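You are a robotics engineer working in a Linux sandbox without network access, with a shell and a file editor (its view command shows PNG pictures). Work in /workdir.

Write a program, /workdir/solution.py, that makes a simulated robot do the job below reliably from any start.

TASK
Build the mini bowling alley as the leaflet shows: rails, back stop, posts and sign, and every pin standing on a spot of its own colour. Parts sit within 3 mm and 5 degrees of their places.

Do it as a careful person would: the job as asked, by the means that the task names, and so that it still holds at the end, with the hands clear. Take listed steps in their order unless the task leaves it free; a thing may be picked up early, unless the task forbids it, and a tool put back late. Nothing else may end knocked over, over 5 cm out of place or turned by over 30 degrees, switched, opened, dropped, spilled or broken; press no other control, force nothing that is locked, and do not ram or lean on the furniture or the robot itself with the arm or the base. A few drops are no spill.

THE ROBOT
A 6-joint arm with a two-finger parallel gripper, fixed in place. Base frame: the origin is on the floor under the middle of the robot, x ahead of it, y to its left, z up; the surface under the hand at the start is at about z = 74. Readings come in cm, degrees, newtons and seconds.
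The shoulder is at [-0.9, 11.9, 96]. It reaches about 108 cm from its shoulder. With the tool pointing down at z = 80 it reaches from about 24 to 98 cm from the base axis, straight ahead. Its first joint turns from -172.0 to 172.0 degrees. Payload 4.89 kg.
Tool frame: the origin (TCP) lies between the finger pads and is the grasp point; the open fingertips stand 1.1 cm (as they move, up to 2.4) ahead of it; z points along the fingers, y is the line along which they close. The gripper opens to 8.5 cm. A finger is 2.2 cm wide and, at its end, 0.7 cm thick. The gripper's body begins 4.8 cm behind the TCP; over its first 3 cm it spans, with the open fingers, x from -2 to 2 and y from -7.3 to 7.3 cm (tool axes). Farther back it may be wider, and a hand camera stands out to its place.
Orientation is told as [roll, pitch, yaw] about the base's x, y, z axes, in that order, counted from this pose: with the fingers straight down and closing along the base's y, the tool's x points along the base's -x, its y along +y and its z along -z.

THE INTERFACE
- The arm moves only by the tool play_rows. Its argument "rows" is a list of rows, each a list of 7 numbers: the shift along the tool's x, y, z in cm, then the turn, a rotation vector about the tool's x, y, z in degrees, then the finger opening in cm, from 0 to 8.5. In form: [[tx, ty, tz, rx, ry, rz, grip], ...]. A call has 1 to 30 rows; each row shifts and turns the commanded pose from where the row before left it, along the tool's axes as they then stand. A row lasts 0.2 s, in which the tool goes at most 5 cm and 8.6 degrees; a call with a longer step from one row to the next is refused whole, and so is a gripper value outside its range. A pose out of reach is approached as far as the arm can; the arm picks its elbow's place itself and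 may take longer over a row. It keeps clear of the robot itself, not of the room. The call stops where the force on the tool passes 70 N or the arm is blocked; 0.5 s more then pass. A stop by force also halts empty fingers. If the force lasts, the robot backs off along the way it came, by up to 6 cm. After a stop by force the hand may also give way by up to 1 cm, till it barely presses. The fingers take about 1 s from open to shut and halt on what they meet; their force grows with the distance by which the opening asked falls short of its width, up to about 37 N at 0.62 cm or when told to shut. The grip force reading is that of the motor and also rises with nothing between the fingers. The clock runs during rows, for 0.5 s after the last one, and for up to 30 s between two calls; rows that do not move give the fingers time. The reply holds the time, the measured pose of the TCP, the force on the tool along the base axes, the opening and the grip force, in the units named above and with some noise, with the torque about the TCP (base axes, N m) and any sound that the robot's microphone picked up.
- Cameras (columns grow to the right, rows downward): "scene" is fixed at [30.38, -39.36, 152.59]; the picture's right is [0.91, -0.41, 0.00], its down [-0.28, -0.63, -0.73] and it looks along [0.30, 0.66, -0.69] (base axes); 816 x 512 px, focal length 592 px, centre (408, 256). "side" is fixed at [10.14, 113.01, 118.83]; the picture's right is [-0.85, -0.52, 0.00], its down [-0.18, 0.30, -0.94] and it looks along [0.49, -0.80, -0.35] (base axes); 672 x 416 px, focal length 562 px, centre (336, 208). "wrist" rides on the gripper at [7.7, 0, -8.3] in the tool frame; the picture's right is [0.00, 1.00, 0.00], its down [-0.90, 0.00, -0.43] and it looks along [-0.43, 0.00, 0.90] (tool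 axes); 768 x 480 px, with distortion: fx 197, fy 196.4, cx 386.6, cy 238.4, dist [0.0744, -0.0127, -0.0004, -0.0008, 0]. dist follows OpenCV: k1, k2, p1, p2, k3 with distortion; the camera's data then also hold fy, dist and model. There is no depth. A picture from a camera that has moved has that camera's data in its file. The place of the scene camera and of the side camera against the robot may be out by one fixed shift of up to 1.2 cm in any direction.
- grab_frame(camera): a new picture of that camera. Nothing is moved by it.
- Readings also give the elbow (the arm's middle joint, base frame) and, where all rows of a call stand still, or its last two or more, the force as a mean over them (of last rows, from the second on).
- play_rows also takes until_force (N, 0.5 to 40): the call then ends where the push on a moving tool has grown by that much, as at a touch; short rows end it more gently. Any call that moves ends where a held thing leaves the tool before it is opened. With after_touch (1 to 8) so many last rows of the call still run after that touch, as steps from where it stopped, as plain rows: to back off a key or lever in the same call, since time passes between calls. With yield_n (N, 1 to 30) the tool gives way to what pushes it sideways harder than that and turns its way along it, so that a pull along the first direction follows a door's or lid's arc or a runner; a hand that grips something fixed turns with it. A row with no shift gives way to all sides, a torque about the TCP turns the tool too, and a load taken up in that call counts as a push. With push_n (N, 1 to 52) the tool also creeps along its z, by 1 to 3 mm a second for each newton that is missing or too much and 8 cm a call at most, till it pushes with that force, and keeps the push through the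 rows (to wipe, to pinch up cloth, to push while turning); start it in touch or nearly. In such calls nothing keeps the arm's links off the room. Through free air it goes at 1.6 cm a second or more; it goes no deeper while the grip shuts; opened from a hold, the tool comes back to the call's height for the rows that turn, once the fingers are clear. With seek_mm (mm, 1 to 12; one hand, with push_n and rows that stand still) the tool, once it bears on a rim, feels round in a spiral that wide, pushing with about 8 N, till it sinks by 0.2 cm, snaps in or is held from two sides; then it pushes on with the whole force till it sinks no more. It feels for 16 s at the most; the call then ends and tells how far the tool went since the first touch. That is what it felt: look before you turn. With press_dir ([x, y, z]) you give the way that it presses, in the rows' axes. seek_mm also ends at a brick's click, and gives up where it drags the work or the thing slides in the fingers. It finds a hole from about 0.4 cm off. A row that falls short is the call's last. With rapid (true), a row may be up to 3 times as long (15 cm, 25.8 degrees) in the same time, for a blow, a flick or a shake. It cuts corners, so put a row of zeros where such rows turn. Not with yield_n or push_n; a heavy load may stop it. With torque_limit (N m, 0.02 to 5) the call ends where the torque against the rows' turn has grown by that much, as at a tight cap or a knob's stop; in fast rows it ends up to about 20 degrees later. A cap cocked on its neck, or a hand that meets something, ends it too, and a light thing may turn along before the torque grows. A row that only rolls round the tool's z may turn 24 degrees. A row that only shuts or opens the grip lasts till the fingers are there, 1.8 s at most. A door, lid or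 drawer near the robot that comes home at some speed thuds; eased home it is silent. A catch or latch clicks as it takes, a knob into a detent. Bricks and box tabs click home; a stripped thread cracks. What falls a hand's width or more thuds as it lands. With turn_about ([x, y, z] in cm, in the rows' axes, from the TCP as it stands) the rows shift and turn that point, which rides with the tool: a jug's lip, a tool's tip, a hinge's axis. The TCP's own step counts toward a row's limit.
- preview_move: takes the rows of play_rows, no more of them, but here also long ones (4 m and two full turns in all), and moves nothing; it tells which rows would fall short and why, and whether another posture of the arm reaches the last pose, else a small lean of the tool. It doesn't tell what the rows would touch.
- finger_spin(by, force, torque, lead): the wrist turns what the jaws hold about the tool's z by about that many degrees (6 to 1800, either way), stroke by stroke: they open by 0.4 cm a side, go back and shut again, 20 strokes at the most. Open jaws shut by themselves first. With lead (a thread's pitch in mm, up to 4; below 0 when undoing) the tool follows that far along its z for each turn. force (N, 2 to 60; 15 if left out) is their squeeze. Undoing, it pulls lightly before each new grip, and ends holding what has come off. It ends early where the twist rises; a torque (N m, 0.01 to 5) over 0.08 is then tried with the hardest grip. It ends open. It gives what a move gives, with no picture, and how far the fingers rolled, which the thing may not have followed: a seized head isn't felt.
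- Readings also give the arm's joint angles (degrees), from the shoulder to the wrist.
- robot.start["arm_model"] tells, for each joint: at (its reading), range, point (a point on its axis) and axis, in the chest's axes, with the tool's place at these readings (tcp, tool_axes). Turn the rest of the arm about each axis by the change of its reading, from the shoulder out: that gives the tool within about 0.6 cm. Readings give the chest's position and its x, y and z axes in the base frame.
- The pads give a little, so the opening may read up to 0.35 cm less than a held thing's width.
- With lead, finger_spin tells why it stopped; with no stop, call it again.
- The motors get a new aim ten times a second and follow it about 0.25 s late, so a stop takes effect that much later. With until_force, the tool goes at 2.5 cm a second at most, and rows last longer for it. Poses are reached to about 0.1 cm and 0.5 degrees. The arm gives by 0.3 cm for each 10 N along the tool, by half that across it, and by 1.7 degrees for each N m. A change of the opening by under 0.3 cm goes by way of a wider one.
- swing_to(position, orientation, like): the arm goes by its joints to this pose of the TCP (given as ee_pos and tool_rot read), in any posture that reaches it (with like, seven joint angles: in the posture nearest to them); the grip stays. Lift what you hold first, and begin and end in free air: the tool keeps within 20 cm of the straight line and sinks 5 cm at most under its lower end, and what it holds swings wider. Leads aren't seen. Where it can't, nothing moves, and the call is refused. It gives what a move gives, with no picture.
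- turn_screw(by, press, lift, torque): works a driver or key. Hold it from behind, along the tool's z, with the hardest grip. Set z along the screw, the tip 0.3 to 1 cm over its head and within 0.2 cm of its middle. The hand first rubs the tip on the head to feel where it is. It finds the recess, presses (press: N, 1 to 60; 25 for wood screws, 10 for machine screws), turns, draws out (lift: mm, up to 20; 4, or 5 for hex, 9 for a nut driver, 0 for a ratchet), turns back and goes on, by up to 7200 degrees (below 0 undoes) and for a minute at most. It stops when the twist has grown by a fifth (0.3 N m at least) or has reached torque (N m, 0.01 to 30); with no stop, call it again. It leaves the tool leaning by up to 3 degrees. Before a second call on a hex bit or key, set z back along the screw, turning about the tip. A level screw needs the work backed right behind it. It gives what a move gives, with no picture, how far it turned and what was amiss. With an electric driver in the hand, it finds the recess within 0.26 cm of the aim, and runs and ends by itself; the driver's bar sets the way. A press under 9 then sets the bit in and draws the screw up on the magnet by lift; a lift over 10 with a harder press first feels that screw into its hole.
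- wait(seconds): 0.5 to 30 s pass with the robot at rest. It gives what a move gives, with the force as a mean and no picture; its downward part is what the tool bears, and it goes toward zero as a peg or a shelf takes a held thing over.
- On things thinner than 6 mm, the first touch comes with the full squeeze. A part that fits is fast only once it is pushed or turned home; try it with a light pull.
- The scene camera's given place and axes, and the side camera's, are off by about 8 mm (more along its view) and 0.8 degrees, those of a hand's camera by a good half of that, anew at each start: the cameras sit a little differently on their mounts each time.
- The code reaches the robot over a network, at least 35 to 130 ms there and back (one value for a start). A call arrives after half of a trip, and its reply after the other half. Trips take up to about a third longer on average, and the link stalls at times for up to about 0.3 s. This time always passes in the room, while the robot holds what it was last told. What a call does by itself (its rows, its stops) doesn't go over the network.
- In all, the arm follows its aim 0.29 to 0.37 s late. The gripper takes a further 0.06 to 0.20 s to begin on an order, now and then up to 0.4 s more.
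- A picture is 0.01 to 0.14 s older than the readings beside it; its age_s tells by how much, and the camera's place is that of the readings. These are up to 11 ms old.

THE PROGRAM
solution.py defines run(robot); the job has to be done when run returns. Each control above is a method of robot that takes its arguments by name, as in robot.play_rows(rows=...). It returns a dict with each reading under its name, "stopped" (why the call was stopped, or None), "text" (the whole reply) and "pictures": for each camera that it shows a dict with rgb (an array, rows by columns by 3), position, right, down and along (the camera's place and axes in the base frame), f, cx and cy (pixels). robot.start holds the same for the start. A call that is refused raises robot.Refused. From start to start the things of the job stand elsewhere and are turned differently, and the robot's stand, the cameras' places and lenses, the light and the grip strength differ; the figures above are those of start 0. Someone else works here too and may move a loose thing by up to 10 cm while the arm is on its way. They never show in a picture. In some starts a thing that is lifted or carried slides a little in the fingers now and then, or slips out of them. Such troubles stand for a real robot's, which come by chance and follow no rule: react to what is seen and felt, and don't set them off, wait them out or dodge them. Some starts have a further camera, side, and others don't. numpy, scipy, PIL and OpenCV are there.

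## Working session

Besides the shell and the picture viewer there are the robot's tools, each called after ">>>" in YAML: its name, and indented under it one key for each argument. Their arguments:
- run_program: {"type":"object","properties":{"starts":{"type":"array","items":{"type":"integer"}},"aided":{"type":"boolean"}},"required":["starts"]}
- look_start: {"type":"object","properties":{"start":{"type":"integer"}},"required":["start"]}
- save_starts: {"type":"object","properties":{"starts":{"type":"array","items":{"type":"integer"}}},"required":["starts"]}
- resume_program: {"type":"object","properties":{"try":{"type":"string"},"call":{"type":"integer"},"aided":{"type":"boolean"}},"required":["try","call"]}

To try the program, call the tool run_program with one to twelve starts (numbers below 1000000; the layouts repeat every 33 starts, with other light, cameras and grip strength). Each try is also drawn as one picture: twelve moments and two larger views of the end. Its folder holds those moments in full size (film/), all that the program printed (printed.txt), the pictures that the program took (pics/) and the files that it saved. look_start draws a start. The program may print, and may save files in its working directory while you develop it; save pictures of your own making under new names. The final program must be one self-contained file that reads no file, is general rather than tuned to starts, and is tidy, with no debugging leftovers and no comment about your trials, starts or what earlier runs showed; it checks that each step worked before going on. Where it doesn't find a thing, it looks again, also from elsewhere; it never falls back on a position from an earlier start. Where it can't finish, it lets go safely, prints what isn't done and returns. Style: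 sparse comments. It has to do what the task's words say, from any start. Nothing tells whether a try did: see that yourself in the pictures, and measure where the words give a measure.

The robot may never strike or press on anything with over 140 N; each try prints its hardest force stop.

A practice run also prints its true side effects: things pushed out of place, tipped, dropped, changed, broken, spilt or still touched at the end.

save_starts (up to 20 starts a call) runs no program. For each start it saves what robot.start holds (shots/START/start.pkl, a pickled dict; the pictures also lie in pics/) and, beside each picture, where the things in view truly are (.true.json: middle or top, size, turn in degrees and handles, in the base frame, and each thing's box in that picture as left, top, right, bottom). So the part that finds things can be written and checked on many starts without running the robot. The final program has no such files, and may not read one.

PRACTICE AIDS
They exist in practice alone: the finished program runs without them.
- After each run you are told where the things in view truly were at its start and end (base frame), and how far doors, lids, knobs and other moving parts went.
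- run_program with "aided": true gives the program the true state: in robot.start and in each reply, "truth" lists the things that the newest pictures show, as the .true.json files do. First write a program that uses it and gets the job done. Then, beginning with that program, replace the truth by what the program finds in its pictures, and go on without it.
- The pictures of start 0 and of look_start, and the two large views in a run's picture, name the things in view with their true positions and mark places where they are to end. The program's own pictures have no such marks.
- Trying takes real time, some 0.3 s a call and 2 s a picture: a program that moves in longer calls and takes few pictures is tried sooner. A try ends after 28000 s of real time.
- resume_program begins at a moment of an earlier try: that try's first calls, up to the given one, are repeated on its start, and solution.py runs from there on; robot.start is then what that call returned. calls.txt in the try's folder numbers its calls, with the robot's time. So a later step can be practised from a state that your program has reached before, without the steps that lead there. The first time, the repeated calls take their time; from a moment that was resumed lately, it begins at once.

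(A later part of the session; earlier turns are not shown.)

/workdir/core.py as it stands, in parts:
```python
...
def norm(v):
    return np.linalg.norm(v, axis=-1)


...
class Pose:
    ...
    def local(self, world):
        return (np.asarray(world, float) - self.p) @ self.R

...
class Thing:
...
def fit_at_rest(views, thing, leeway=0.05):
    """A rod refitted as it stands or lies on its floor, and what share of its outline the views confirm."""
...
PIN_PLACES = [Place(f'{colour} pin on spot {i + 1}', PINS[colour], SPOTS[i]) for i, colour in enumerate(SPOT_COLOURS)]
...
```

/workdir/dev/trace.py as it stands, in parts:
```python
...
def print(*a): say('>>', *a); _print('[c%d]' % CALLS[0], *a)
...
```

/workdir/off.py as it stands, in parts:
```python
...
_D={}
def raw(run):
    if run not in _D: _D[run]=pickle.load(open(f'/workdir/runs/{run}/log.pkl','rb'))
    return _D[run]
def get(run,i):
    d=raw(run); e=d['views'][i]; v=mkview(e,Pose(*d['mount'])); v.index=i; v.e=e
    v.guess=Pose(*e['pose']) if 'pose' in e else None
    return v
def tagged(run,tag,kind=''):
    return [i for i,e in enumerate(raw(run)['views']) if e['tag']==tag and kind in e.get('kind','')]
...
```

```bash
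cd /workdir; ls runs/034_start29 | head -20; cat dev/trace.py; cat dev/log.py 2>/dev/null | head -50; cat build.py; cat dev/drop.py; df -h . | tail -1; du -sh runs
```

```text
calls.txt
film
film.png
log.pkl
pics
printed.txt
solution.py
trace.txt
import functools as _ft, traceback as _tb
T0 = _time.time(); CALLS = [0]; NOW = [0]; TRUTH = [None]; JOB = []
_print = print
def say(*a):
    with open('trace.txt', 'a') as f: _print('[%d c%d p%d]' % (_time.time() - T0, CALLS[0], len(LOG)), *a, file=f)
def print(*a): say('>>', *a); _print('[c%d]' % CALLS[0], *a)
def verdict(j, robot):
    T = {}
    for cam in ('scene', 'wrist'):
        for t in robot.grab_frame(camera=cam).get('truth') or []: T[t['name'], tuple(t['centre'])] = t
    if not T: return
    out = []
    for p in [p for st in STAGES for p in st]:
        key = {'post': 'post', 'rail': 'rail', 'back stop': 'back', 'sign': 'sign'}.get(p.kind.name, p.kind.name.split()[0])
        mid = p.pose.at({'post': 6.7, 'rail': 3.0, 'back': 4.1, 'sign': 2.75}.get(key, 4.2) * Z)
        c = [(norm(j.lane.local(t['centre']) - mid), t['tilt']) for t in T.values() if key in t['name']]
        out.append('%s%.2f%s' % (key[0], min(c)[0], '/%d' % min(c)[1] if min(c)[1] > 1 else '') if c else key[0] + '?')
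    print('errors', ' '.join(out))
class Abort(BaseException): pass
LIMIT = [750, 3]
class _Count:
    def __init__(s, r): s.r = r; s.start = r.start; s.Refused = r.Refused
    def __getattr__(s, n):
        f = getattr(s.r, n)
        def g(**k):
            if CALLS[0] > LIMIT[0]: raise Abort('call limit')
            CALLS[0] += 1; rep = f(**k); TRUTH[0] = rep.get('truth') or TRUTH[0]; return rep
        return g
def true_of(kind, pose):
    if not TRUTH[0]: return ''
    mid = pose.at(kind.length / 2 * Z) if isinstance(kind, Rod) else pose.at(kind.top_line[:, 1].max() / 2 * Z)
    key = {'post': 'post', 'rail': 'rail', 'back stop': 'back', 'sign': 'sign'}.get(kind.name, kind.name.split()[0])
    c = [t for t in TRUTH[0] if key in t['name']]
    if not c: return 'not in truth'
    t = min(c, key=lambda t: norm(mid - t['centre']))
    yaw = '' if isinstance(kind, Rod) else ' dyaw %.1f' % ((bearing(pose.x) - t['yaw'] + 90) % 180 - 90)
    return 'e%s t%.1f/%s%s' % ((mid - t['centre']) @ JOB[0].lane.R, angle_between(pose.z, Z), t['tilt'], yaw)
def _wrap(cls, name, after=None, before=None):
    f = getattr(cls, name)
    @_ft.wraps(f)
    def g(self, *a, **k):
        old = TAG[0]; TAG[0] = name
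        pre = before(self, *a, **k) if before else None
        try: r = f(self, *a, **k)
        finally: TAG[0] = old
        if after: after(self, r, pre, *a, **k)
        return r
    setattr(cls, name, g)
def _loc(j, p): return j.lane.local(p)
def _gr(j): return j.grip
def _note(**k): LOG[-1].update(k)
def _P(p): return (p.p, p.R)
def _load(j, r, g0):
    d = g0 @ j.grip.inverse()
    _note(kind=j.held.kind.name, pose=_P(j.arm.pose @ g0.inverse()), pivot=g0.at(PAD), first=j.first_sight[0].index, first_pose=_P(j.first_sight[1]))
    say('load', j.held.kind.name, 'None' if g0 is j.grip else 'd %s %s' % (d.p, rotvec_of(d.R)), 'at', _loc(j, r.p), true_of(j.held.kind, r))
_wrap(Job, 'look_at_load', _load, _gr)
_wrap(Job, 'look_at_panel', lambda j, r, pre, t: say('panel', t.kind.name, r, _loc(j, t.pose.p), 'yaw %.1f' % (bearing(t.pose.x) - bearing(j.lane.x)), true_of(t.kind, t.pose)))
_locate = Panel.locate
def _ploc(k, views, pose): LOG[views[-1].index].update(kind=k.name, pose=_P(pose), views=[v.index for v in views]); return _locate(k, views, pose)
Panel.locate = _ploc
_wrap(Job, 'take', None, lambda j, t, way, back, gauge, lift, **k: (_note(kind=t.kind.name, pose=_P(t.pose)) if isinstance(t.kind, Rod) else 0, say("take", t.kind.name, _loc(j, t.pose.p), 'tilt %.0f/%.0f' % (angle_between(way.z, -t.pose.z), angle_between(way.z, -Z)), 's %.1f' % t.pose.local(way.p)[0], 'open %.1f' % j.arm.grip, true_of(t.kind, t.pose))))
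_wrap(Job, 'lower', lambda j, r, pre, *a, **k: say('lower short %.2f' % r, 'F', j.arm.force @ j.lane.R, (j.arm.stopped or '')[:12]))
_wrap(Arm, 'feel_for_gap', lambda a, r, p0, *x: say('seek', (a.pose.p - p0.p) @ JOB[0].lane.R, a.stopped), lambda a, *x: a.pose)
_wrap(Job, 'take_stock', lambda j, r, pre, v, **k: say('stock', ' '.join(t.kind.name[:2] + ('' if t.upright else 'L') + ('*' if t.place else '') for t in j.things)))
_wrap(Job, 'look_at_pins', lambda j, r, pre, v: say('pins', ' '.join('%s%s%s(%.2f,%.2f)' % (t.kind.name[0], '' if t.upright else 'L', '*' if t.place else '', *(_loc(j, t.pose.p) - (t.place.pose.p if t.place else 0))[:2]) for t in j.things if t.kind in PINS.values())))
_wrap(Room, 'follow_lane', lambda j, r, l0, v: l0 is not j.lane and say('lane moved', l0.local(j.lane.p), '%.2f' % (bearing(j.lane.x) - bearing(l0.x))), lambda j, v: j.lane)
_wrap(Job, 'look_at_post', lambda j, r, pre, t: say('post', true_of(t.kind, t.pose)))
_wrap(Job, 'sweep'); _wrap(Job, 'take_rod'); _wrap(Job, 'set_pin'); _wrap(Job, 'find_lane', lambda j, r, pre: say('lane', j.lane.p, '%.2f' % bearing(j.lane.x)))
def _lg(j):
    say('let_go'); LIMIT[1] -= 1
    if LIMIT[1] < 0: raise Abort('troubles')
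_wrap(Job, 'let_go', None, _lg)
def _panel_pre(j, t): return t.pose

_init = Job.__init__
def _ji(self, robot): _init(self, robot); JOB.append(self)
Job.__init__ = _ji
_run = run
def run(robot):
    try: _run(_Count(robot))
    except Abort as a: print('ABORT', a)
    except Exception: print(_tb.format_exc())
    finally:
        j = JOB[0]
        if j.lane: verdict(j, robot); dump(lane=_P(j.lane), mount=_P(j.arm.mount))
        say('end')
import pickle as _pickle, time as _time
np.set_printoptions(suppress=True, precision=2, linewidth=220)
LOG = []
_picture = Arm.picture
def _logged_picture(self):
    grab = self.robot.grab_frame
    box = {}
    class Proxy:
        def grab_frame(s, camera):
            box['rep'] = grab(camera=camera); return box['rep']
    robot, self.robot = self.robot, Proxy()
    try: view = _picture(self)
    finally: self.robot = robot
    pic = dict(box['rep']['pictures']['wrist']); pic['rgb'] = cv2.imencode('.png', pic['rgb'])[1]
    LOG.append(dict(pic=pic, tool=(self.pose.p, self.pose.R), opening=self.opening, mount=(self.mount.p, self.mount.R), truth=box['rep'].get('truth'), tag=TAG[0]))
    view.index = len(LOG) - 1
    return view
TAG = ['']
Arm.picture = _logged_picture
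def dump(**extra): _pickle.dump(dict(views=LOG, **extra), open('log.pkl', 'wb'))
import glob,sys
dev=len(sys.argv)>1
parts=sorted(glob.glob('/workdir/p/[0-9]*.py'))
src=''.join(open(f).read() for f in parts)
open('/workdir/core.py','w').write(src)
if dev: src+=''.join('\n\n'+open(f'/workdir/dev/{n}.py').read() for n in sys.argv[1:])
open('/workdir/solution.py','w').write(src)
print(len(src.splitlines()),'lines', 'DEV' if dev else 'FINAL')
import random as _rnd
DROP = {'post': [0, 1], 'sign': [0], 'pin': [0, 3, 6, 8]}
_SEEN = {}; _LEFT = [None]; LIMIT[:] = [1700, 16]
_take0 = Job.take
def _take(j, thing, tool, back, gauge, lift, **k):
    key = 'pin' if thing.kind in PINS.values() else thing.kind.name
    n = len([t for t in j.things if t.place and (t.kind in PINS.values() if key == 'pin' else t.kind is thing.kind)])
    _LEFT[0] = None
    if lift and n in DROP.get(key, []) and (key, n) not in _SEEN:
        _SEEN[key, n] = 1; _LEFT[0] = _rnd.Random(int(j.lane.p[0] * 1e4) + len(_SEEN)).randint(3, 22)
    _take0(j, thing, tool, back, gauge, lift, **k)
Job.take = _take
_play0 = Arm.play
def _play(a, rows, **o):
    j = JOB[0]
    if _LEFT[0] is None or not j.held or a.grip > 0: return _play0(a, rows, **o)
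    if len(rows) <= _LEFT[0] and not o:
        _LEFT[0] -= len(rows); return _play0(a, rows, **o)
    k = 0 if o else _LEFT[0]; _LEFT[0] = None
    rows = [[*map(float, r), 0.0 if i < k - 1 else j.gauge + 1.2] for i, r in enumerate(([] if o else list(rows[:k + 2])) + [np.zeros(6)] * 2)]
    a.read(a.robot.play_rows(rows=rows)); say('DROP', j.held.kind.name, j.lane.local(a.pose.p))
    _play0(a, np.zeros((1, 6))); a.stopped = 'test drop'
Arm.play = _play
_ts = Job.take_stock
def _ts2(j, v, **k):
    _ts(j, v, **k)
    say('loose', [(t.kind.name[:2], j.lane.local(t.middle).round(1).tolist(), true_of(t.kind, t.pose)) for t in j.things if not t.place and not t.upright], 'racks', len(j.racks))
Job.take_stock = _ts2
/dev/vda        252G  8.9G   73G  11% /
7.0G	runs
```

```bash
cd /workdir; cat off.py; cat t79.py; cat lg.sh; cat ed.py; cat common.py
```

```text
from core import *
from common import *
import time,glob
np.set_printoptions(suppress=True,precision=2,linewidth=220)
def mkview(e,mount):
    pic=dict(e['pic']); pic['rgb']=cv2.imdecode(pic['rgb'],1)
    class R:
        def grab_frame(s,camera): return {'pictures':{'wrist':pic}}
    a=Arm.__new__(Arm); a.robot=R(); a.pose=Pose(*e['tool']); a.opening=e['opening']; a.mount=mount
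    v=a.picture(); v.tag=e['tag']; v.truth=e['truth']; v.opening=e['opening']; return v
def load(run,tags=None,idx=None):
    d=pickle.load(open(f'/workdir/runs/{run}/log.pkl','rb')); m=Pose(*d['mount'])
    V=[]
    for i,e in enumerate(d['views']):
        if (tags is None or any(e['tag'].startswith(t) for t in tags)) and (idx is None or i in idx): V.append(mkview(e,m)); V[-1].index=i
    return V,Pose(*d['lane']),m
def bgr(v): return np.ascontiguousarray(v.rgb[...,::-1].astype(np.uint8))
S13=[2,4,8,9,13,20,25,28]
_D={}
def raw(run):
    if run not in _D: _D[run]=pickle.load(open(f'/workdir/runs/{run}/log.pkl','rb'))
    return _D[run]
def get(run,i):
    d=raw(run); e=d['views'][i]; v=mkview(e,Pose(*d['mount'])); v.index=i; v.e=e
    v.guess=Pose(*e['pose']) if 'pose' in e else None
    return v
def tagged(run,tag,kind=''):
    return [i for i,e in enumerate(raw(run)['views']) if e['tag']==tag and kind in e.get('kind','')]
def mosaic(ims,cols=2,name='v/a.png'):
    ims=list(ims)+[np.zeros_like(ims[0])]*(-len(ims)%cols)
    cv2.imwrite('/workdir/'+name,np.vstack([np.hstack(ims[i:i+cols]) for i in range(0,len(ims),cols)]))
def dots(im,v,pts,col=(0,0,255),K=1,o=(0,0)):
    for a in v.pixel(np.reshape(pts,(-1,3))): cv2.circle(im,(int(round((a[0]-o[0]+.5)*K-.5)),int(round((a[1]-o[1]+.5)*K-.5))),1,col,-1)
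    return im
def crop(v,x,y,w,h,K): return cv2.resize(bgr(v)[y:y+h,x:x+w],None,fx=K,fy=K,interpolation=cv2.INTER_CUBIC)
from t57 import *
d=raw('034_start29'); n=len(d['views']); V,L=case('034_start29',range(n-24,n))
c=L.local([59.9,5.3,78.0]); print(c)
vs=nearest_views(V,np.array([59.9,5.3,78.0]),2)
ims=[]
for v in vs:
    x,y=v.pixel(np.array([59.9,5.3,78.0])).astype(int); ims.append(crop(v,max(0,min(x-130,508)),max(0,min(y-100,280)),260,200,2))
mosaic(ims)
#!/bin/bash
sed 's/array//g; s/stopped in row 5: it sank.*/sank/; s/stopped in r$/S/; s/  */ /g; s/\[ /[/g; s/ \]/]/g' runs/$1/trace.txt | cut -c1-${W:-125} | sed -n "${2:-1,999}p"
def sub(path, old, new, cnt=1):
    path='/workdir/'+path; s=open(path).read(); assert s.count(old)>=1, (path, old[:60]); open(path,'w').write(s.replace(old,new,cnt))
def between(path, a, b, new):
    path='/workdir/'+path; s=open(path).read(); i=s.index(a); j=s.index(b,i) if b else len(s); open(path,'w').write(s[:i]+new+s[j:])
import numpy as np, pickle, json, cv2
def truth(s):
    things={}
    for c in ('scene','wrist','side'):
        for t in json.load(open(f'/workdir/shots/{s}/pics/000_{c}.true.json'))['things']:
            things[(t['name'],tuple(t['centre']))]=t
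    return list(things.values())
def true_lane(s):
    T=truth(s); b=[t for t in T if t['name']=='back stop'][0]; r=[t for t in T if t['name']=='side rail']
    a=np.radians(b['yaw']); 
    rc=np.mean([t['centre'] for t in r],0)[:2]
    for a in (a,a+np.pi):
        X=np.array([np.cos(a),np.sin(a)]);Y=np.array([-X[1],X[0]])
        if (rc-b['centre'][:2])@Y>0: break
    o=np.array(b['centre'][:2])-7.6*X+26.5*Y
    return np.r_[o,76.3],a
```

```bash
cd /workdir; cp -r p p_bak_ctx12; python build.py
```

```text
2052 lines FINAL
```

>>> run_program:
  starts: [111,112,113]

```text
start 111: the program ran to its end; ended at 672 s after 381 calls; force stops 0; side effects: none; picture: runs/035_start111/film.png
truly, at the start (base frame, cm): side rail middle [71.8, 21.0, 78.2], turned -90.0 degrees; side rail middle [76.0, 21.0, 78.2], turned -90.0 degrees; back stop middle [65.0, -5.5, 79.3], turned 0.0 degrees; dowel post middle [60.0, -17.5, 81.6], turned -90.0 degrees; dowel post middle [66.0, -17.5, 81.6], turned -90.0 degrees; strike sign middle [61.3, -27.3, 77.3], turned 112.0 degrees; red bottle pin middle [60.6, 48.4, 79.1], turned 28.0 degrees; yellow bottle pin middle [68.4, 68.5, 78.2], turned 33.0 degrees; yellow bottle pin middle [47.7, 54.1, 79.1], turned 15.0 degrees; green bottle pin middle [60.9, 69.0, 78.2], turned 57.0 degrees; green bottle pin middle [82.8, 49.0, 78.2], turned -42.0 degrees; green bottle pin middle [54.7, 51.8, 79.1], turned 61.0 degrees; blue bottle pin middle [57.2, 59.9, 79.1], turned -149.0 degrees; blue bottle pin middle [50.6, 62.1, 79.1], turned -35.0 degrees; blue bottle pin middle [70.8, 60.0, 79.1], turned -63.0 degrees; blue bottle pin middle [47.5, 48.2, 79.1], turned 99.0 degrees
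truly, at the end (base frame, cm): side rail middle [47.6, 21.8, 78.4], turned -90.0 degrees; side rail middle [67.2, 21.8, 78.4], turned -90.0 degrees; back stop middle [57.4, 4.2, 80.4], turned 0.0 degrees; dowel post middle [64.4, 1.0, 83.0], turned -90.0 degrees; dowel post middle [50.4, 1.0, 83.0], turned 119.0 degrees; strike sign middle [57.5, 1.0, 88.5], turned 0.0 degrees; red bottle pin middle [57.5, 19.7, 80.5], turned -17.0 degrees; yellow bottle pin middle [59.7, 15.8, 80.5], turned 104.0 degrees; yellow bottle pin middle [55.2, 15.9, 80.5], turned 15.0 degrees; green bottle pin middle [57.3, 11.9, 80.5], turned 13.0 degrees; green bottle pin middle [61.9, 12.0, 80.5], turned -87.0 degrees; green bottle pin middle [52.9, 11.9, 80.5], turned 91.0 degrees; blue bottle pin middle [59.8, 8.0, 80.5], turned -149.0 degrees; blue bottle pin middle [64.2, 8.1, 80.5], turned -125.0 degrees; blue bottle pin middle [50.8, 8.0, 80.5], turned -48.0 degrees; blue bottle pin middle [55.2, 8.1, 80.5], turned 99.0 degrees
The bowling alley is built.

start 112: the program ran to its end; ended at 722 s after 410 calls; force stops 0; side effects: none; picture: runs/035_start112/film.png
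truly, at the start (base frame, cm): side rail middle [47.9, -67.7, 78.2], turned -135.0 degrees; side rail middle [50.9, -70.7, 78.2], turned -135.0 degrees; back stop middle [24.4, -81.7, 79.3], turned -45.0 degrees; dowel post middle [12.4, -86.6, 81.6], turned -135.0 degrees; dowel post middle [16.6, -90.9, 81.6], turned -135.0 degrees; strike sign middle [9.0, -77.9, 77.6], turned -46.0 degrees; red bottle pin middle [56.7, -13.0, 78.2], turned -170.0 degrees; yellow bottle pin middle [54.9, -29.4, 79.1], turned -144.0 degrees; yellow bottle pin middle [57.6, -22.6, 79.1], turned -30.0 degrees; green bottle pin middle [73.1, -24.6, 75.5], turned 131.0 degrees; green bottle pin middle [81.6, -50.8, 78.2], turned -59.0 degrees; green bottle pin middle [75.0, -47.1, 79.1], turned 20.0 degrees; blue bottle pin middle [57.6, -37.3, 79.1], turned -173.0 degrees; blue bottle pin middle [48.8, -32.2, 79.1], turned -180.0 degrees; blue bottle pin middle [63.6, -27.0, 79.1], turned 125.0 degrees; blue bottle pin middle [86.9, -33.3, 78.2], turned -40.0 degrees
truly, at the end (base frame, cm): side rail middle [31.1, -50.0, 78.4], turned -135.0 degrees; side rail middle [45.0, -63.9, 78.4], turned -135.0 degrees; back stop middle [25.6, -69.4, 80.4], turned -45.0 degrees; dowel post middle [18.5, -66.7, 83.0], turned 120.0 degrees; dowel post middle [28.5, -76.6, 83.0], turned -135.0 degrees; strike sign middle [23.5, -71.6, 88.5], turned -45.0 degrees; red bottle pin middle [36.6, -58.4, 80.5], turned -154.0 degrees; yellow bottle pin middle [35.5, -62.6, 80.5], turned -158.0 degrees; yellow bottle pin middle [32.3, -59.5, 80.5], turned -15.0 degrees; green bottle pin middle [34.2, -66.9, 80.5], turned -125.0 degrees; green bottle pin middle [31.2, -63.8, 80.5], turned -119.0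 degrees; green bottle pin middle [28.1, -60.5, 80.5], turned 50.0 degrees; blue bottle pin middle [23.6, -61.7, 80.5], turned -7.0 degrees; blue bottle pin middle [26.8, -65.1, 80.5], turned -179.0 degrees; blue bottle pin middle [30.0, -68.1, 80.5], turned 125.0 degrees; blue bottle pin middle [33.2, -71.3, 80.5], turned -132.0 degrees
The bowling alley is built.

start 113: the program ran to its end; ended at 661 s after 359 calls; force stops 0; side effects: none; picture: runs/035_start113/film.png
truly, at the start (base frame, cm): side rail middle [81.8, -14.0, 78.2], turned -90.0 degrees; side rail middle [86.0, -14.0, 78.2], turned -90.0 degrees; back stop middle [75.0, -40.5, 79.3], turned 0.0 degrees; dowel post middle [70.0, -52.5, 81.6], turned -90.0 degrees; dowel post middle [76.0, -52.5, 81.6], turned -90.0 degrees; strike sign middle [66.6, -64.4, 76.7], turned 151.0 degrees; red bottle pin middle [59.0, 19.5, 79.1], turned 75.0 degrees; yellow bottle pin middle [84.2, 28.5, 79.1], turned -69.0 degrees; yellow bottle pin middle [59.4, 24.7, 79.1], turned 180.0 degrees; green bottle pin middle [67.4, 34.7, 78.2], turned -41.0 degrees; green bottle pin middle [85.5, 17.0, 79.1], turned 66.0 degrees; green bottle pin middle [86.7, 11.6, 79.1], turned -10.0 degrees; blue bottle pin middle [66.5, 18.5, 79.1], turned -10.0 degrees; blue bottle pin middle [57.5, 12.9, 79.1], turned -21.0 degrees; blue bottle pin middle [73.9, 24.4, 79.1], turned -149.0 degrees; blue bottle pin middle [65.6, 11.3, 79.1], turned 46.0 degrees
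truly, at the end (base frame, cm): side rail middle [57.5, -12.7, 78.4], turned -91.0 degrees; side rail middle [77.1, -13.0, 78.4], turned -91.0 degrees; back stop middle [67.1, -30.4, 80.4], turned -1.0 degrees; dowel post middle [74.1, -33.8, 83.0], turned -91.0 degrees; dowel post middle [60.1, -33.6, 83.0], turned 118.0 degrees; strike sign middle [67.0, -33.7, 88.5], turned 179.0 degrees; red bottle pin middle [67.2, -15.0, 80.5], turned 74.0 degrees; yellow bottle pin middle [64.9, -18.6, 80.5], turned -115.0 degrees; yellow bottle pin middle [69.5, -19.0, 80.5], turned 179.0 degrees; green bottle pin middle [71.7, -22.8, 80.5], turned -42.0 degrees; green bottle pin middle [67.2, -22.7, 80.5], turned 140.0 degrees; green bottle pin middle [62.7, -22.7, 80.5], turned 19.0 degrees; blue bottle pin middle [60.3, -26.7, 80.5], turned -11.0 degrees; blue bottle pin middle [73.7, -26.7, 80.5], turned -37.0 degrees; blue bottle pin middle [69.3, -26.7, 80.5], turned -150.0 degrees; blue bottle pin middle [64.8, -26.7, 80.5], turned 45.0 degrees
The bowling alley is built.
```

```bash
cd /workdir; ls runs/035_start111 runs/035_start111/film; tail -3 runs/035_start111/calls.txt; cat runs/035_start111/printed.txt | head; ls runs/035_start111/pics | head -5; ls runs/035_start111/pics | wc -l
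```

```text
runs/035_start111:
calls.txt
film
film.png
pics
printed.txt
solution.py

runs/035_start111/film:
00_0s.png
01_28s.png
02_51s.png
03_105s.png
04_132s.png
05_164s.png
06_212s.png
07_268s.png
08_340s.png
09_450s.png
10_564s.png
11_672s.png
379 668.1 s grab_frame
380 670.8 s play_rows
381 671.8 s play_rows
The bowling alley is built.
000_scene.json
000_scene.png
000_side.json
000_side.png
000_wrist.json
244
```

View /workdir/runs/035_start113/film.png

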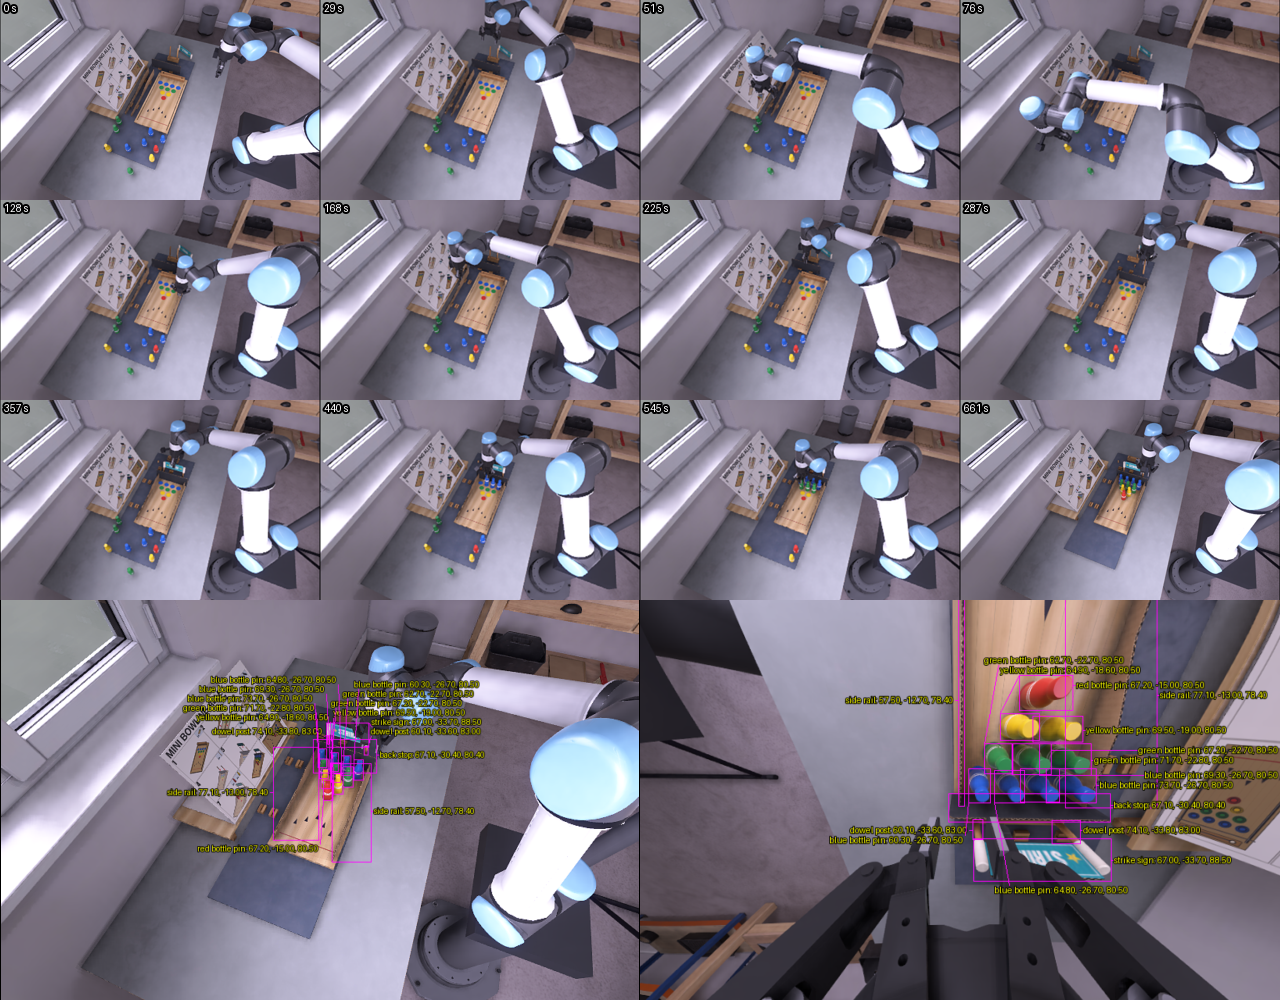

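```bash
cd /workdir; cat > ev.py <<'E'
"""usage: python ev.py <<< 'name: end list'   (frame of the lane from posts and rails)"""
import sys,re,numpy as np
from scipy.optimize import least_squares
SP=[(4.5*(i-(3-r)/2),-12.88+3.897*r,c) for r,c in enumerate(('blue','green','yellow','red')) for i in range(4-r)]
for line in sys.stdin:
    if '[' not in line: continue
    name,rest=line.split(':',1)
    T=[(m[0].strip(),np.array([float(x) for x in m[1].split(',')]),float(m[2] or 0)) for m in re.findall(r'([a-z ]+?) (?:middle )?\[([^\]]+)\](?:, turned| t)? ?(-?[\d.]+)?',rest)]
    g=lambda k:[t for t in T if k in t[0]]
    po=np.array([t[1][:2] for t in g('post')]); ra=np.array([t[1][:2] for t in g('rail')])
    y=ra.mean(0)-po.mean(0); a0=np.arctan2(y[1],y[0])-np.pi/2
    def loc(v,p): c,s=np.cos(v[2]),np.sin(v[2]); return (p-v[:2])@np.array([[c,-s],[s,c]])
    def res(v):
        P=loc(v,po); P=P[np.argsort(P[:,0])]-[[-7,-20],[7,-20]]; R=loc(v,ra); R=R[np.argsort(R[:,0])]-[[-9.8,.78],[9.8,.78]]
        return np.r_[P.ravel(),R[:,0],.3*R[:,1]]
    v=least_squares(res,np.r_[po.mean(0)+20*y/np.linalg.norm(y),a0]).x
    out=[];worst=0
    for n,p,yaw in T:
        q=np.r_[loc(v,p[:2]),p[2]]
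        tg={'rail':[(-9.8,.78,78.4),(9.8,.78,78.4)],'back':[(0,-16.75,80.4)],'post':[(-7,-20,83.03),(7,-20,83.03)],'sign':[(0,-20,88.5)]}
        k=[k for k in tg if k in n]
        tt=tg[k[0]] if k else [(x,y_,80.5) for x,y_,c in SP if c in n]
        e=min(np.linalg.norm(q-t) for t in tt); worst=max(worst,e)
        out.append('%s%.2f'%((k[0] if k else n)[:2],e))
    print(name,'lane %.2f %.2f %.1f'%(v[0],v[1],np.degrees(v[2])),'n',len(T),'WORST %.2f'%worst,' '.join(out))
E
python ev.py <<'E'
111: rail [47.6, 21.8, 78.4]; rail [67.2, 21.8, 78.4]; back [57.4, 4.2, 80.4]; post [64.4, 1.0, 83.0]; post [50.4, 1.0, 83.0]; sign [57.5, 1.0, 88.5]; red [57.5, 19.7, 80.5]; yellow [59.7, 15.8, 80.5]; yellow [55.2, 15.9, 80.5]; green [57.3, 11.9, 80.5]; green [61.9, 12.0, 80.5]; green [52.9, 11.9, 80.5]; blue [59.8, 8.0, 80.5]; blue [64.2, 8.1, 80.5]; blue [50.8, 8.0, 80.5]; blue [55.2, 8.1, 80.5]
112: rail [31.1, -50.0, 78.4]; rail [45.0, -63.9, 78.4]; back [25.6, -69.4, 80.4]; post [18.5, -66.7, 83.0]; post [28.5, -76.6, 83.0]; sign [23.5, -71.6, 88.5]; red [36.6, -58.4, 80.5]; yellow [35.5, -62.6, 80.5]; yellow [32.3, -59.5, 80.5]; green [34.2, -66.9, 80.5]; green [31.2, -63.8, 80.5]; green [28.1, -60.5, 80.5]; blue [23.6, -61.7, 80.5]; blue [26.8, -65.1, 80.5]; blue [30.0, -68.1, 80.5]; blue [33.2, -71.3, 80.5]
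113: rail [57.5, -12.7, 78.4]; rail [77.1, -13.0, 78.4]; back [67.1, -30.4, 80.4]; post [74.1, -33.8, 83.0]; post [60.1, -33.6, 83.0]; sign [67.0, -33.7, 88.5]; red [67.2, -15.0, 80.5]; yellow [64.9, -18.6, 80.5]; yellow [69.5, -19.0, 80.5]; green [71.7, -22.8, 80.5]; green [67.2, -22.7, 80.5]; green [62.7, -22.7, 80.5]; blue [60.3, -26.7, 80.5]; blue [73.7, -26.7, 80.5]; blue [69.3, -26.7, 80.5]; blue [64.8, -26.7, 80.5]
E
```

```text
111 lane 57.40 21.00 0.0 n 16 WORST 0.19 ra0.02 ra0.02 ba0.05 po0.03 po0.03 si0.10 re0.15 ye0.13 ye0.05 gr0.16 gr0.02 gr0.12 bl0.19 bl0.05 bl0.19 bl0.05
112 lane 37.57 -57.44 -44.7 n 16 WORST 0.26 ra0.05 ra0.14 ba0.19 po0.05 po0.05 si0.05 re0.17 ye0.09 ye0.09 gr0.26 gr0.05 gr0.17 bl0.18 bl0.14 bl0.13 bl0.11
113 lane 67.30 -13.70 -0.6 n 16 WORST 0.23 ra0.11 ra0.02 ba0.05 po0.05 po0.04 si0.09 re0.15 ye0.18 ye0.20 gr0.07 gr0.02 gr0.07 bl0.23 bl0.22 bl0.15 bl0.19
```

```bash
cd /workdir; grep -h "^\[c.*errors" runs/0[12]*/printed.txt runs/03*/printed.txt | cut -c1-170 | tail -30; grep -l "errors" runs/0[123]*/printed.txt | tail -30 | tr '\n' ' '
```

```text
[c389] errors r0.09 r0.18 b0.08 p0.06 p0.06 s0.06 b0.11 b0.11 b0.16 b0.13 g0.20 g0.06 g0.14 y0.11 y0.16 r0.19
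[c345] errors r0.09 r0.07 b0.11 p0.04 p0.10 s29.52/90 b38.43 b39.04 b40.15 b40.90 g40.85 g39.06 g37.72 y44.91 y43.54 r36.11
[c436] errors r0.18 r0.08 b0.07 p0.04 p0.11 s0.11 b0.07 b0.14 b0.07 b0.10 g0.16 g0.16 g0.05 y0.13 y0.16 r0.04
[c406] errors r0.09 r0.16 b0.05 p0.02 p0.10 s0.10 b0.19 b0.13 b0.06 b0.14 g0.15 g0.16 g0.13 y0.12 y0.06 r0.11
[c432] errors r0.09 r0.04 b0.05 p0.06 p0.12 s0.06 b0.05 b0.18 b0.09 b0.14 g0.09 g0.06 g0.03 y0.10 y0.13 r0.15
[c365] errors r0.21 r0.19 b0.07 p0.12 p0.11 s0.05 b0.04 b0.18 b0.09 b0.13 g0.28 g0.10 g0.03 y0.07 y0.15 r0.12
[c438] errors r0.20/4 r0.14/3 b0.10 p0.03 p0.08 s0.10 b0.05 b0.05 b0.11 b0.07 g0.16 g0.08 g0.07 y0.05 y0.02 r0.17
[c626] errors r0.07 r0.16 b0.04 p0.05 p0.08 s0.06 b0.12 b0.20 b0.18 b0.08 g0.10 g0.20 g0.05 y0.09 y0.08 r0.10
[c594] errors r0.09 r0.07 b0.11 p0.02 p0.02 s0.02 b0.06 b0.13 b0.14 b0.10 g0.09 g0.23 g0.08 y0.12 y0.20 r0.03
[c538] errors r0.54 r0.24 b0.47 p0.55 p0.38 s0.46 b0.59 b0.63 b0.55 b0.33 g0.52 g0.42 g0.42 y0.52 y0.33 r0.52
[c323] errors r0.16 r0.21 b0.09 p0.03 p11.94/84 s32.51 b45.78 b46.30 b47.04 b47.87 g48.45 g47.48 g46.92 y39.76 y37.62 r29.64
[c224] errors r10.79/90 r1.30/37 b12.40 p20.88 p18.63 s32.62 b38.53 b38.20 b38.41 b39.14 g42.00 g39.62 g37.63 y44.18 y44.98 r35.71
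[c217] errors r26.22/43 r6.65/43 b8.83/41 p20.88 p18.64 s25.66 b40.34 b40.01 b40.18 b40.86 g36.81 g35.89 g35.51 y39.60 y40.15 r30.13
[c304] errors r0.19 r0.04 b0.16 p20.87 p18.61 s24.27 b38.44 b38.75 b39.57 b40.88 g47.93 g47.18 g45.17 y34.42 y32.43 r28.72
[c478] errors r0.03 r4.40/66 b13.24 p21.73 p18.53 s16.57 b47.36 b45.81 b44.54 b43.69 g42.00 g42.64 g43.74 y52.72 y53.19 r30.05
[c267] errors r0.14 r0.03 b0.01 p20.98 p18.58 s16.25 b43.38 b43.16 b43.41 b44.11 g45.80 g44.78 g42.90 y41.55 y41.51 r31.15
[c622] errors r0.24 r0.13 b13.63/90 p20.84 p18.58 s23.72 b43.72 b43.17 b43.09 b43.48 g34.97 g35.67 g36.91 y38.97 y36.81 r36.64
[c579] errors r0.13 r0.10 b21.69/90 p21.14 p18.63 s30.90 b43.68 b43.25 b43.29 b43.79 g37.09 g38.12 g39.64 y38.18 y38.90 r26.21
[c594] errors r0.20 r3.78/90 b12.40 p20.87 p18.60 s18.91 b43.74 b42.10 b40.90 b40.17 g36.58 g37.01 g37.71 y54.83 y53.75 r38.68
[c447] errors r0.16 r0.16 b0.05 p20.77 p18.43 s23.61 b43.82 b43.29 b43.23 b43.63 g35.08 g35.80 g37.05 y39.06 y36.92 r36.78
[c564] errors r0.16/2 r0.19/2 b0.19 p21.08 p18.59 s30.89 b43.66 b43.25 b43.30 b43.82 g37.12 g38.17 g39.70 y38.20 y38.94 r26.20
[c448] errors r0.12 r0.13 b0.15 p20.97 p18.61 s19.04 b43.85 b42.19 b40.97 b40.21 g36.55 g37.00 g37.68 y54.88 y53.79 r38.69
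[c728] errors r0.06 r0.08 b0.09 p0.08 p8.74/66 s17.64 b43.50 b44.23 b44.97 b44.77 g49.68 g49.06 g48.85 y39.91 y40.15 r27.25
[c843] errors r0.08 r0.05 b0.11 p0.01 p0.05/180 s0.07 b40.82/90 b42.10/90 b43.81/90 b45.91/90 g36.45 g34.41 g32.85 y32.35 y32.77 r28.50
[c585] errors r0.11 r0.09 b0.03 p0.10 p0.03 s0.08 b41.68 b40.70 b40.19 b40.19 g49.49 g49.23 g49.39 y46.63/90 y48.21/90 r33.47
runs/021_start15/printed.txt runs/021_start2/printed.txt runs/021_start31/printed.txt runs/022_start17/printed.txt runs/022_start20/printed.txt runs/022_start24/printed.txt runs/022_start25/printed.txt runs/024_start10/printed.txt runs/024_start2/printed.txt runs/024_start35/printed.txt runs/024_start5/printed.txt runs/026_start14/printed.txt runs/026_start18/printed.txt runs/027_start19/printed.txt runs/027_start21/printed.txt runs/027_start22/printed.txt runs/029_start23/printed.txt runs/029_start26/printed.txt runs/029_start27/printed.txt runs/030_start56/printed.txt runs/030_start59/printed.txt runs/030_start60/printed.txt runs/034_start29/printed.txt runs/034_start30/printed.txt runs/034_start43/printed.txt 
```

```bash
cd /workdir; cat > t80.py <<'E'
from off import *
import sys
allr=[]
for run in ['021_start15','021_start31','022_start17','022_start20','022_start24','022_start25','024_start10','024_start2']:
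    d=raw(run); L=Pose(*d['lane']); n=len(d['views'])
    idx=tagged(run,'look_at_pins')[-4:]
    V=[get(run,i) for i in idx]
    T={}
    for v in V:
        for t in v.truth: T[t['name'],tuple(t['centre'])]=t
    rows=[]
    for p in PIN_PLACES:
        c=[t for t in T.values() if p.kind.colour in t['name']]
        g=L@p.pose
        t=min(c,key=lambda t:norm(np.array(t['centre'][:2])-g.p[:2]))
        pose,s=fit_at_rest(V,Thing(p.kind,g))
        tr=(L.local(t['centre'])-p.pose.p)[:2]; me=(L.local(pose.p)-p.pose.p)[:2]
        rows.append(np.r_[tr,me,s])
    rows=np.array(rows); allr.append(rows)
    print(run,idx,n,'true mean',rows[:,:2].mean(0),'meas mean',rows[:,2:4].mean(0),'diff sd',(rows[:,:2]-rows[:,2:4]).std(0),'true sd',rows[:,:2].std(0),'max t/m',norm(rows[:,:2]).max().round(2),norm(rows[:,2:4]).max().round(2), t['centre'])
    _=d; from off import _D; _D.clear()
A=np.concatenate(allr); print(np.sort(norm(A[:,2:4]))); print(np.sort(norm(A[:,:2])))
E
python t80.py
```

```text
021_start15 [118, 119, 120, 121] 122 true mean [ 0.   -0.06] meas mean [ 0.   -0.01] diff sd [0.03 0.02] true sd [0.1  0.07] max t/m 0.19 0.17 [57.2, 14.7, 80.5]
021_start31 [132, 133, 134, 135] 136 true mean [-0.03 -0.04] meas mean [-0.05 -0.01] diff sd [0.04 0.02] true sd [0.07 0.06] max t/m 0.15 0.15 [57.4, 14.8, 80.5]
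022_start17 [122, 123, 124, 125] 126 true mean [ 0.01 -0.08] meas mean [-0.02 -0.02] diff sd [0.03 0.03] true sd [0.08 0.06] max t/m 0.19 0.14 [57.4, 19.7, 80.5]
022_start20 [139, 140, 141, 142] 143 true mean [ 0.02 -0.02] meas mean [0.03 0.03] diff sd [0.03 0.03] true sd [0.09 0.05] max t/m 0.17 0.19 [62.3, 14.5, 80.5]
022_start24 [110, 111, 112, 113] 114 true mean [-0.   -0.05] meas mean [0.02 0.02] diff sd [0.04 0.05] true sd [0.1  0.09] max t/m 0.28 0.17 [57.1, 24.8, 80.5]
022_start25 [135, 136, 137, 138] 139 true mean [-0.   -0.04] meas mean [-0.    0.02] diff sd [0.03 0.04] true sd [0.05 0.07] max t/m 0.17 0.16 [67.3, 19.5, 80.5]
024_start10 [131, 132, 133, 134] 241 true mean [ 0.01 -0.07] meas mean [ 0.03 -0.04] diff sd [0.03 0.03] true sd [0.05 0.06] max t/m 0.19 0.16 [57.0, -25.3, 80.5]
024_start2 [126, 127, 128, 129] 226 true mean [ 0.01 -0.06] meas mean [-0.01 -0.02] diff sd [0.03 0.03] true sd [0.07 0.09] max t/m 0.23 0.2 [57.4, 24.8, 80.5]
[0.02 0.03 0.03 0.04 0.04 0.04 0.04 0.04 0.04 0.04 0.05 0.05 0.05 0.05 0.05 0.05 0.06 0.06 0.06 0.06 0.06 0.06 0.07 0.07 0.07 0.07 0.07 0.07 0.07 0.07 0.08 0.08 0.08 0.08 0.08 0.08 0.08 0.08 0.09 0.09 0.09 0.09 0.1
 0.1  0.1  0.1  0.1  0.1  0.11 0.11 0.11 0.11 0.12 0.12 0.12 0.12 0.12 0.12 0.12 0.13 0.13 0.13 0.13 0.14 0.14 0.15 0.15 0.15 0.16 0.16 0.16 0.16 0.16 0.16 0.16 0.16 0.17 0.17 0.19 0.2 ]
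[0.01 0.02 0.02 0.02 0.02 0.03 0.03 0.04 0.04 0.04 0.04 0.05 0.05 0.05 0.05 0.05 0.05 0.05 0.06 0.06 0.06 0.07 0.07 0.07 0.08 0.08 0.08 0.08 0.09 0.09 0.09 0.09 0.09 0.09 0.09 0.1  0.1  0.1  0.1  0.1  0.1  0.11 0.11
 0.11 0.12 0.12 0.12 0.12 0.12 0.12 0.12 0.13 0.13 0.13 0.13 0.13 0.13 0.13 0.13 0.14 0.15 0.15 0.15 0.15 0.15 0.15 0.15 0.16 0.16 0.16 0.17 0.17 0.18 0.19 0.19 0.19 0.19 0.2  0.23 0.28]
```

```bash
cd /workdir; cat t57.py | head -30; grep -n "post\|stock\|DROP\|loose" runs/034_start30/trace.txt | cut -c1-210 | sed -n 1,60p
```

```text
from t56 import *
def outline(kind):
    """Stretches of the outline and the slots, as their middles and their runs."""
    slots = {RAIL: [[(-17.6, 3.6), (-17.6, 5.7)]], BACK_STOP: [[(x, 0.4), (x, 2.5)] for x in (-9.8, 9.8)]}[kind]
    corners = np.r_[kind.top_line, [(kind.half, 0), (-kind.half, 0)], kind.top_line[:1]]
    out = []
    for a, b in [*zip(corners, corners[1:]), *np.array(slots)]:
        n = max(round(norm(b - a) / 2.6), 1)
        out += [(a + (b - a) * (i + 0.5) / n, unit(b - a) * 2.3) for i in range(n)]
    return np.insert(np.array(out), 1, 0, axis=-1).transpose(1, 0, 2)
def edges_of(kind):
    middles, runs = outline(kind)
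    def edges(view, pose, span):
        eye = pose.local(view.pose.p)
        normals = unit(np.cross(runs, middles - eye)) * np.sign(eye[1])
        t = np.arange(-span - 0.3, span + 0.31, 0.06)
        pixels = view.pixel(pose.at(middles[:, None, None] + normals[:, None, None] * t[:, None, None] + runs[:, None, None] * np.linspace(-0.5, 0.5, 13)[:-1, None]))
        profile = tones(sample(view.rgb, pixels)).mean(2)
        slope = uniform_filter1d(norm(np.gradient(profile, axis=1)), 5, axis=1)
        top = np.argmax(np.minimum(slope, CAP) * np.exp(-(t / (span + 0.2)) ** 2) + 1e-2 * slope, 1)
        weight = slope ** 2 * (np.abs(t - t[top, None]) < 0.26)
        peak = slope[np.arange(len(top)), top]
        clean = (peak > FLOOR + 1.5 * np.percentile(slope, 20, axis=1))
        seen = (sample(view.clear, pixels).min((1, 2)) > 0.99) & (np.abs(unit(middles - eye)[:, 1]) > 0.2)
        return middles[seen], normals[seen], (weight @ t / (weight.sum(1)+1e-12))[seen], clean[seen]
    return edges
CAP,FLOOR=0.05,0.004
def fit(kind,views,pose,spans=(0.8,0.5,0.35,0.35)):
    return fit_edges(edges_of(kind),views,pose,(1,1,1,15,3,3),kind.top(0.0)/2,spans)
def seeing(views,kind,pose,n=8):
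1:[116 c61 p30] stock bl bl bl blL gr gr gr ye ye re ra ra ba si po po
2:[116 c61 p30] loose [('bl', [-16.3, 26.8, -0.9], 'e[-0.09  0.08 -0.12] t90.5/90')] racks 0
9:[273 c125 p57] stock bl bl bl blL gr gr gr ye ye re ra raL ba po po si
10:[273 c125 p57] loose [('bl', [-16.2, 26.8, -0.8], 'e[ 0.03  0.07 -0.01] t91.2/90'), ('ra', [-1.5, 2.5, 0.2], 'e[-0.    0.04  0.14] t91.0/90 dyaw -0.0')] racks 0
28:[563 c245 p100] stock bl bl bl blL gr gr gr ye ye re ra* raL ba si po po
29:[563 c245 p100] loose [('bl', [-16.2, 26.8, -0.8], 'e[0.01 0.07 0.03] t90.9/90'), ('ra', [6.0, 2.6, 0.2], 'e[ 0.05 -0.01  0.14] t89.0/90 dyaw 0.0')] racks 0
34:[712 c312 p129] stock bl bl bl blL gr gr gr ye ye re ra* raL ba si po po
35:[712 c312 p129] loose [('bl', [-16.3, 26.8, -0.9], 'e[-0.05  0.08 -0.11] t90.9/90'), ('ra', [5.9, 3.1, 0.4], 'e[-0.03  0.08  0.29] t90.8/90 dyaw 0.5')] racks 0
56:[931 c395 p155] post e[-0.02  0.03 -0.12] t0.2/0
57:[939 c401 p158] post e[-0.02  0.07 -0.1 ] t0.4/0
58:[943 c403 p159] take post [  8.33 -38.42  -1.58] tilt 0/0 s -0.0 open 2.8 e[-0.02  0.03 -0.12] t0.2/0
59:[958 c410 p161] load post d [0.03 0.   0.  ] [ 0.09 -0.11  0.  ] at [ -7.   -19.95   8.04] e[ 0.03 -0.02 -0.2 ] t0.2/1
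60:[959 c411 p161] DROP post [ -6.99 -20.    19.9 ]
61:[960 c412 p161] >> post: it slipped out
63:[1040 c462 p185] stock bl bl bl blL gr gr gr ye ye re ra* ra* ba* si po po
64:[1040 c462 p185] loose [('bl', [-16.5, 26.8, -0.9], 'e[ 0.01  0.06 -0.11] t89.9/90')] racks 13
65:[1058 c468 p188] post e[-0.01  0.07 -0.07] t0.4/0
66:[1069 c474 p191] >> post: it does not show where it was
68:[1138 c524 p215] stock bl bl bl blL gr gr gr ye ye re ra* ra* ba* si po po
69:[1138 c524 p215] loose [('bl', [-16.4, 26.8, -0.9], 'e[ 0.04  0.07 -0.08] t90.5/90')] racks 13
70:[1150 c530 p218] post e[-0.04  0.04 -0.11] t0.3/0
71:[1158 c536 p221] >> post: it does not show where it was
73:[1219 c586 p245] stock bl bl bl blL gr gr gr ye ye re ra* ra* ba* si po po
74:[1219 c586 p245] loose [('bl', [-16.5, 26.8, -1.0], 'e[-0.05  0.07 -0.14] t90.3/90')] racks 12
75:[1231 c592 p248] post e[-0.01  0.02 -0.16] t0.3/0
76:[1238 c598 p251] post e[-0.05  0.06 -0.09] t0.4/0
77:[1242 c600 p252] take post [ -7.02 -19.89  -0.22] tilt 0/0 s -0.0 open 2.8 e[-0.01  0.02 -0.16] t0.3/0
79:[1254 c607 p254] load post d [-0.18 -0.02  0.01] [-0.01  0.74  0.  ] at [ -6.74 -20.55   7.94] e[ 0.04 -0.08 -0.2 ] t0.7/1
82:[1268 c615 p255] take post [  2.47 -38.6   -1.56] tilt 0/0 s 0.0 open 2.8 e[-0.05  0.06 -0.09] t0.4/0
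83:[1278 c621 p256] >> post: a move was stopped: stopped in row 8: the held thing left the tool; the commanded pose is now the measured one
85:[1360 c671 p280] stock bl bl bl blL gr gr gr ye ye re ra* ra* ba* po* si poL
86:[1360 c671 p280] loose [('bl', [-16.6, 26.5, -0.9], 'e[-0.02  0.04 -0.1 ] t90.2/90'), ('po', [6.4, -27.8, -0.2], 'e[0.01 0.09 0.  ] t96.6/84')] racks 10
87:[1376 c677 p283] post e[ 0.01  0.04 -0.01] t96.6/84
88:[1386 c679 p284] take post [  8.47 -21.52   0.58] tilt 55/42 s 2.0 open 2.8 e[0.03 0.07 0.  ] t96.7/84
89:[1393 c684 p285] >> post: a move was stopped: stopped in row 7: the held thing left the tool; the commanded pose is now the measured one
91:[1476 c734 p309] stock bl bl bl blL gr gr gr ye ye re ra* ra* ba* po* si poL
92:[1476 c734 p309] loose [('bl', [-16.5, 26.6, -0.9], 'e[ 0.04  0.09 -0.09] t90.0/90'), ('po', [6.6, -27.5, -0.1], 'e[-0.    0.23  0.13] t96.3/84')] racks 14
93:[1495 c740 p312] post e[0.02 0.11 0.  ] t96.7/84
94:[1506 c742 p313] take post [  8.61 -21.39   0.59] tilt 55/42 s 2.0 open 2.8 e[-0.02  0.1   0.  ] t96.8/84
95:[1526 c750 p315] load post d [-0.18 -0.06  0.02] [-0.52  0.68  0.  ] at [  7.   -19.87   8.04] e[ 0.09  0.07 -0.1 ] t1.0/179
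101:[1568 c770 p318] DROP sign [ -0.63 -22.68  19.7 ]
104:[1640 c821 p342] stock bl bl bl blL gr gr gr ye ye re ra* ra* ba* po* po* si
105:[1640 c821 p342] loose [('bl', [-16.5, 26.5, -0.9], 'e[ 0.02  0.08 -0.12] t90.4/90')] racks 10
```

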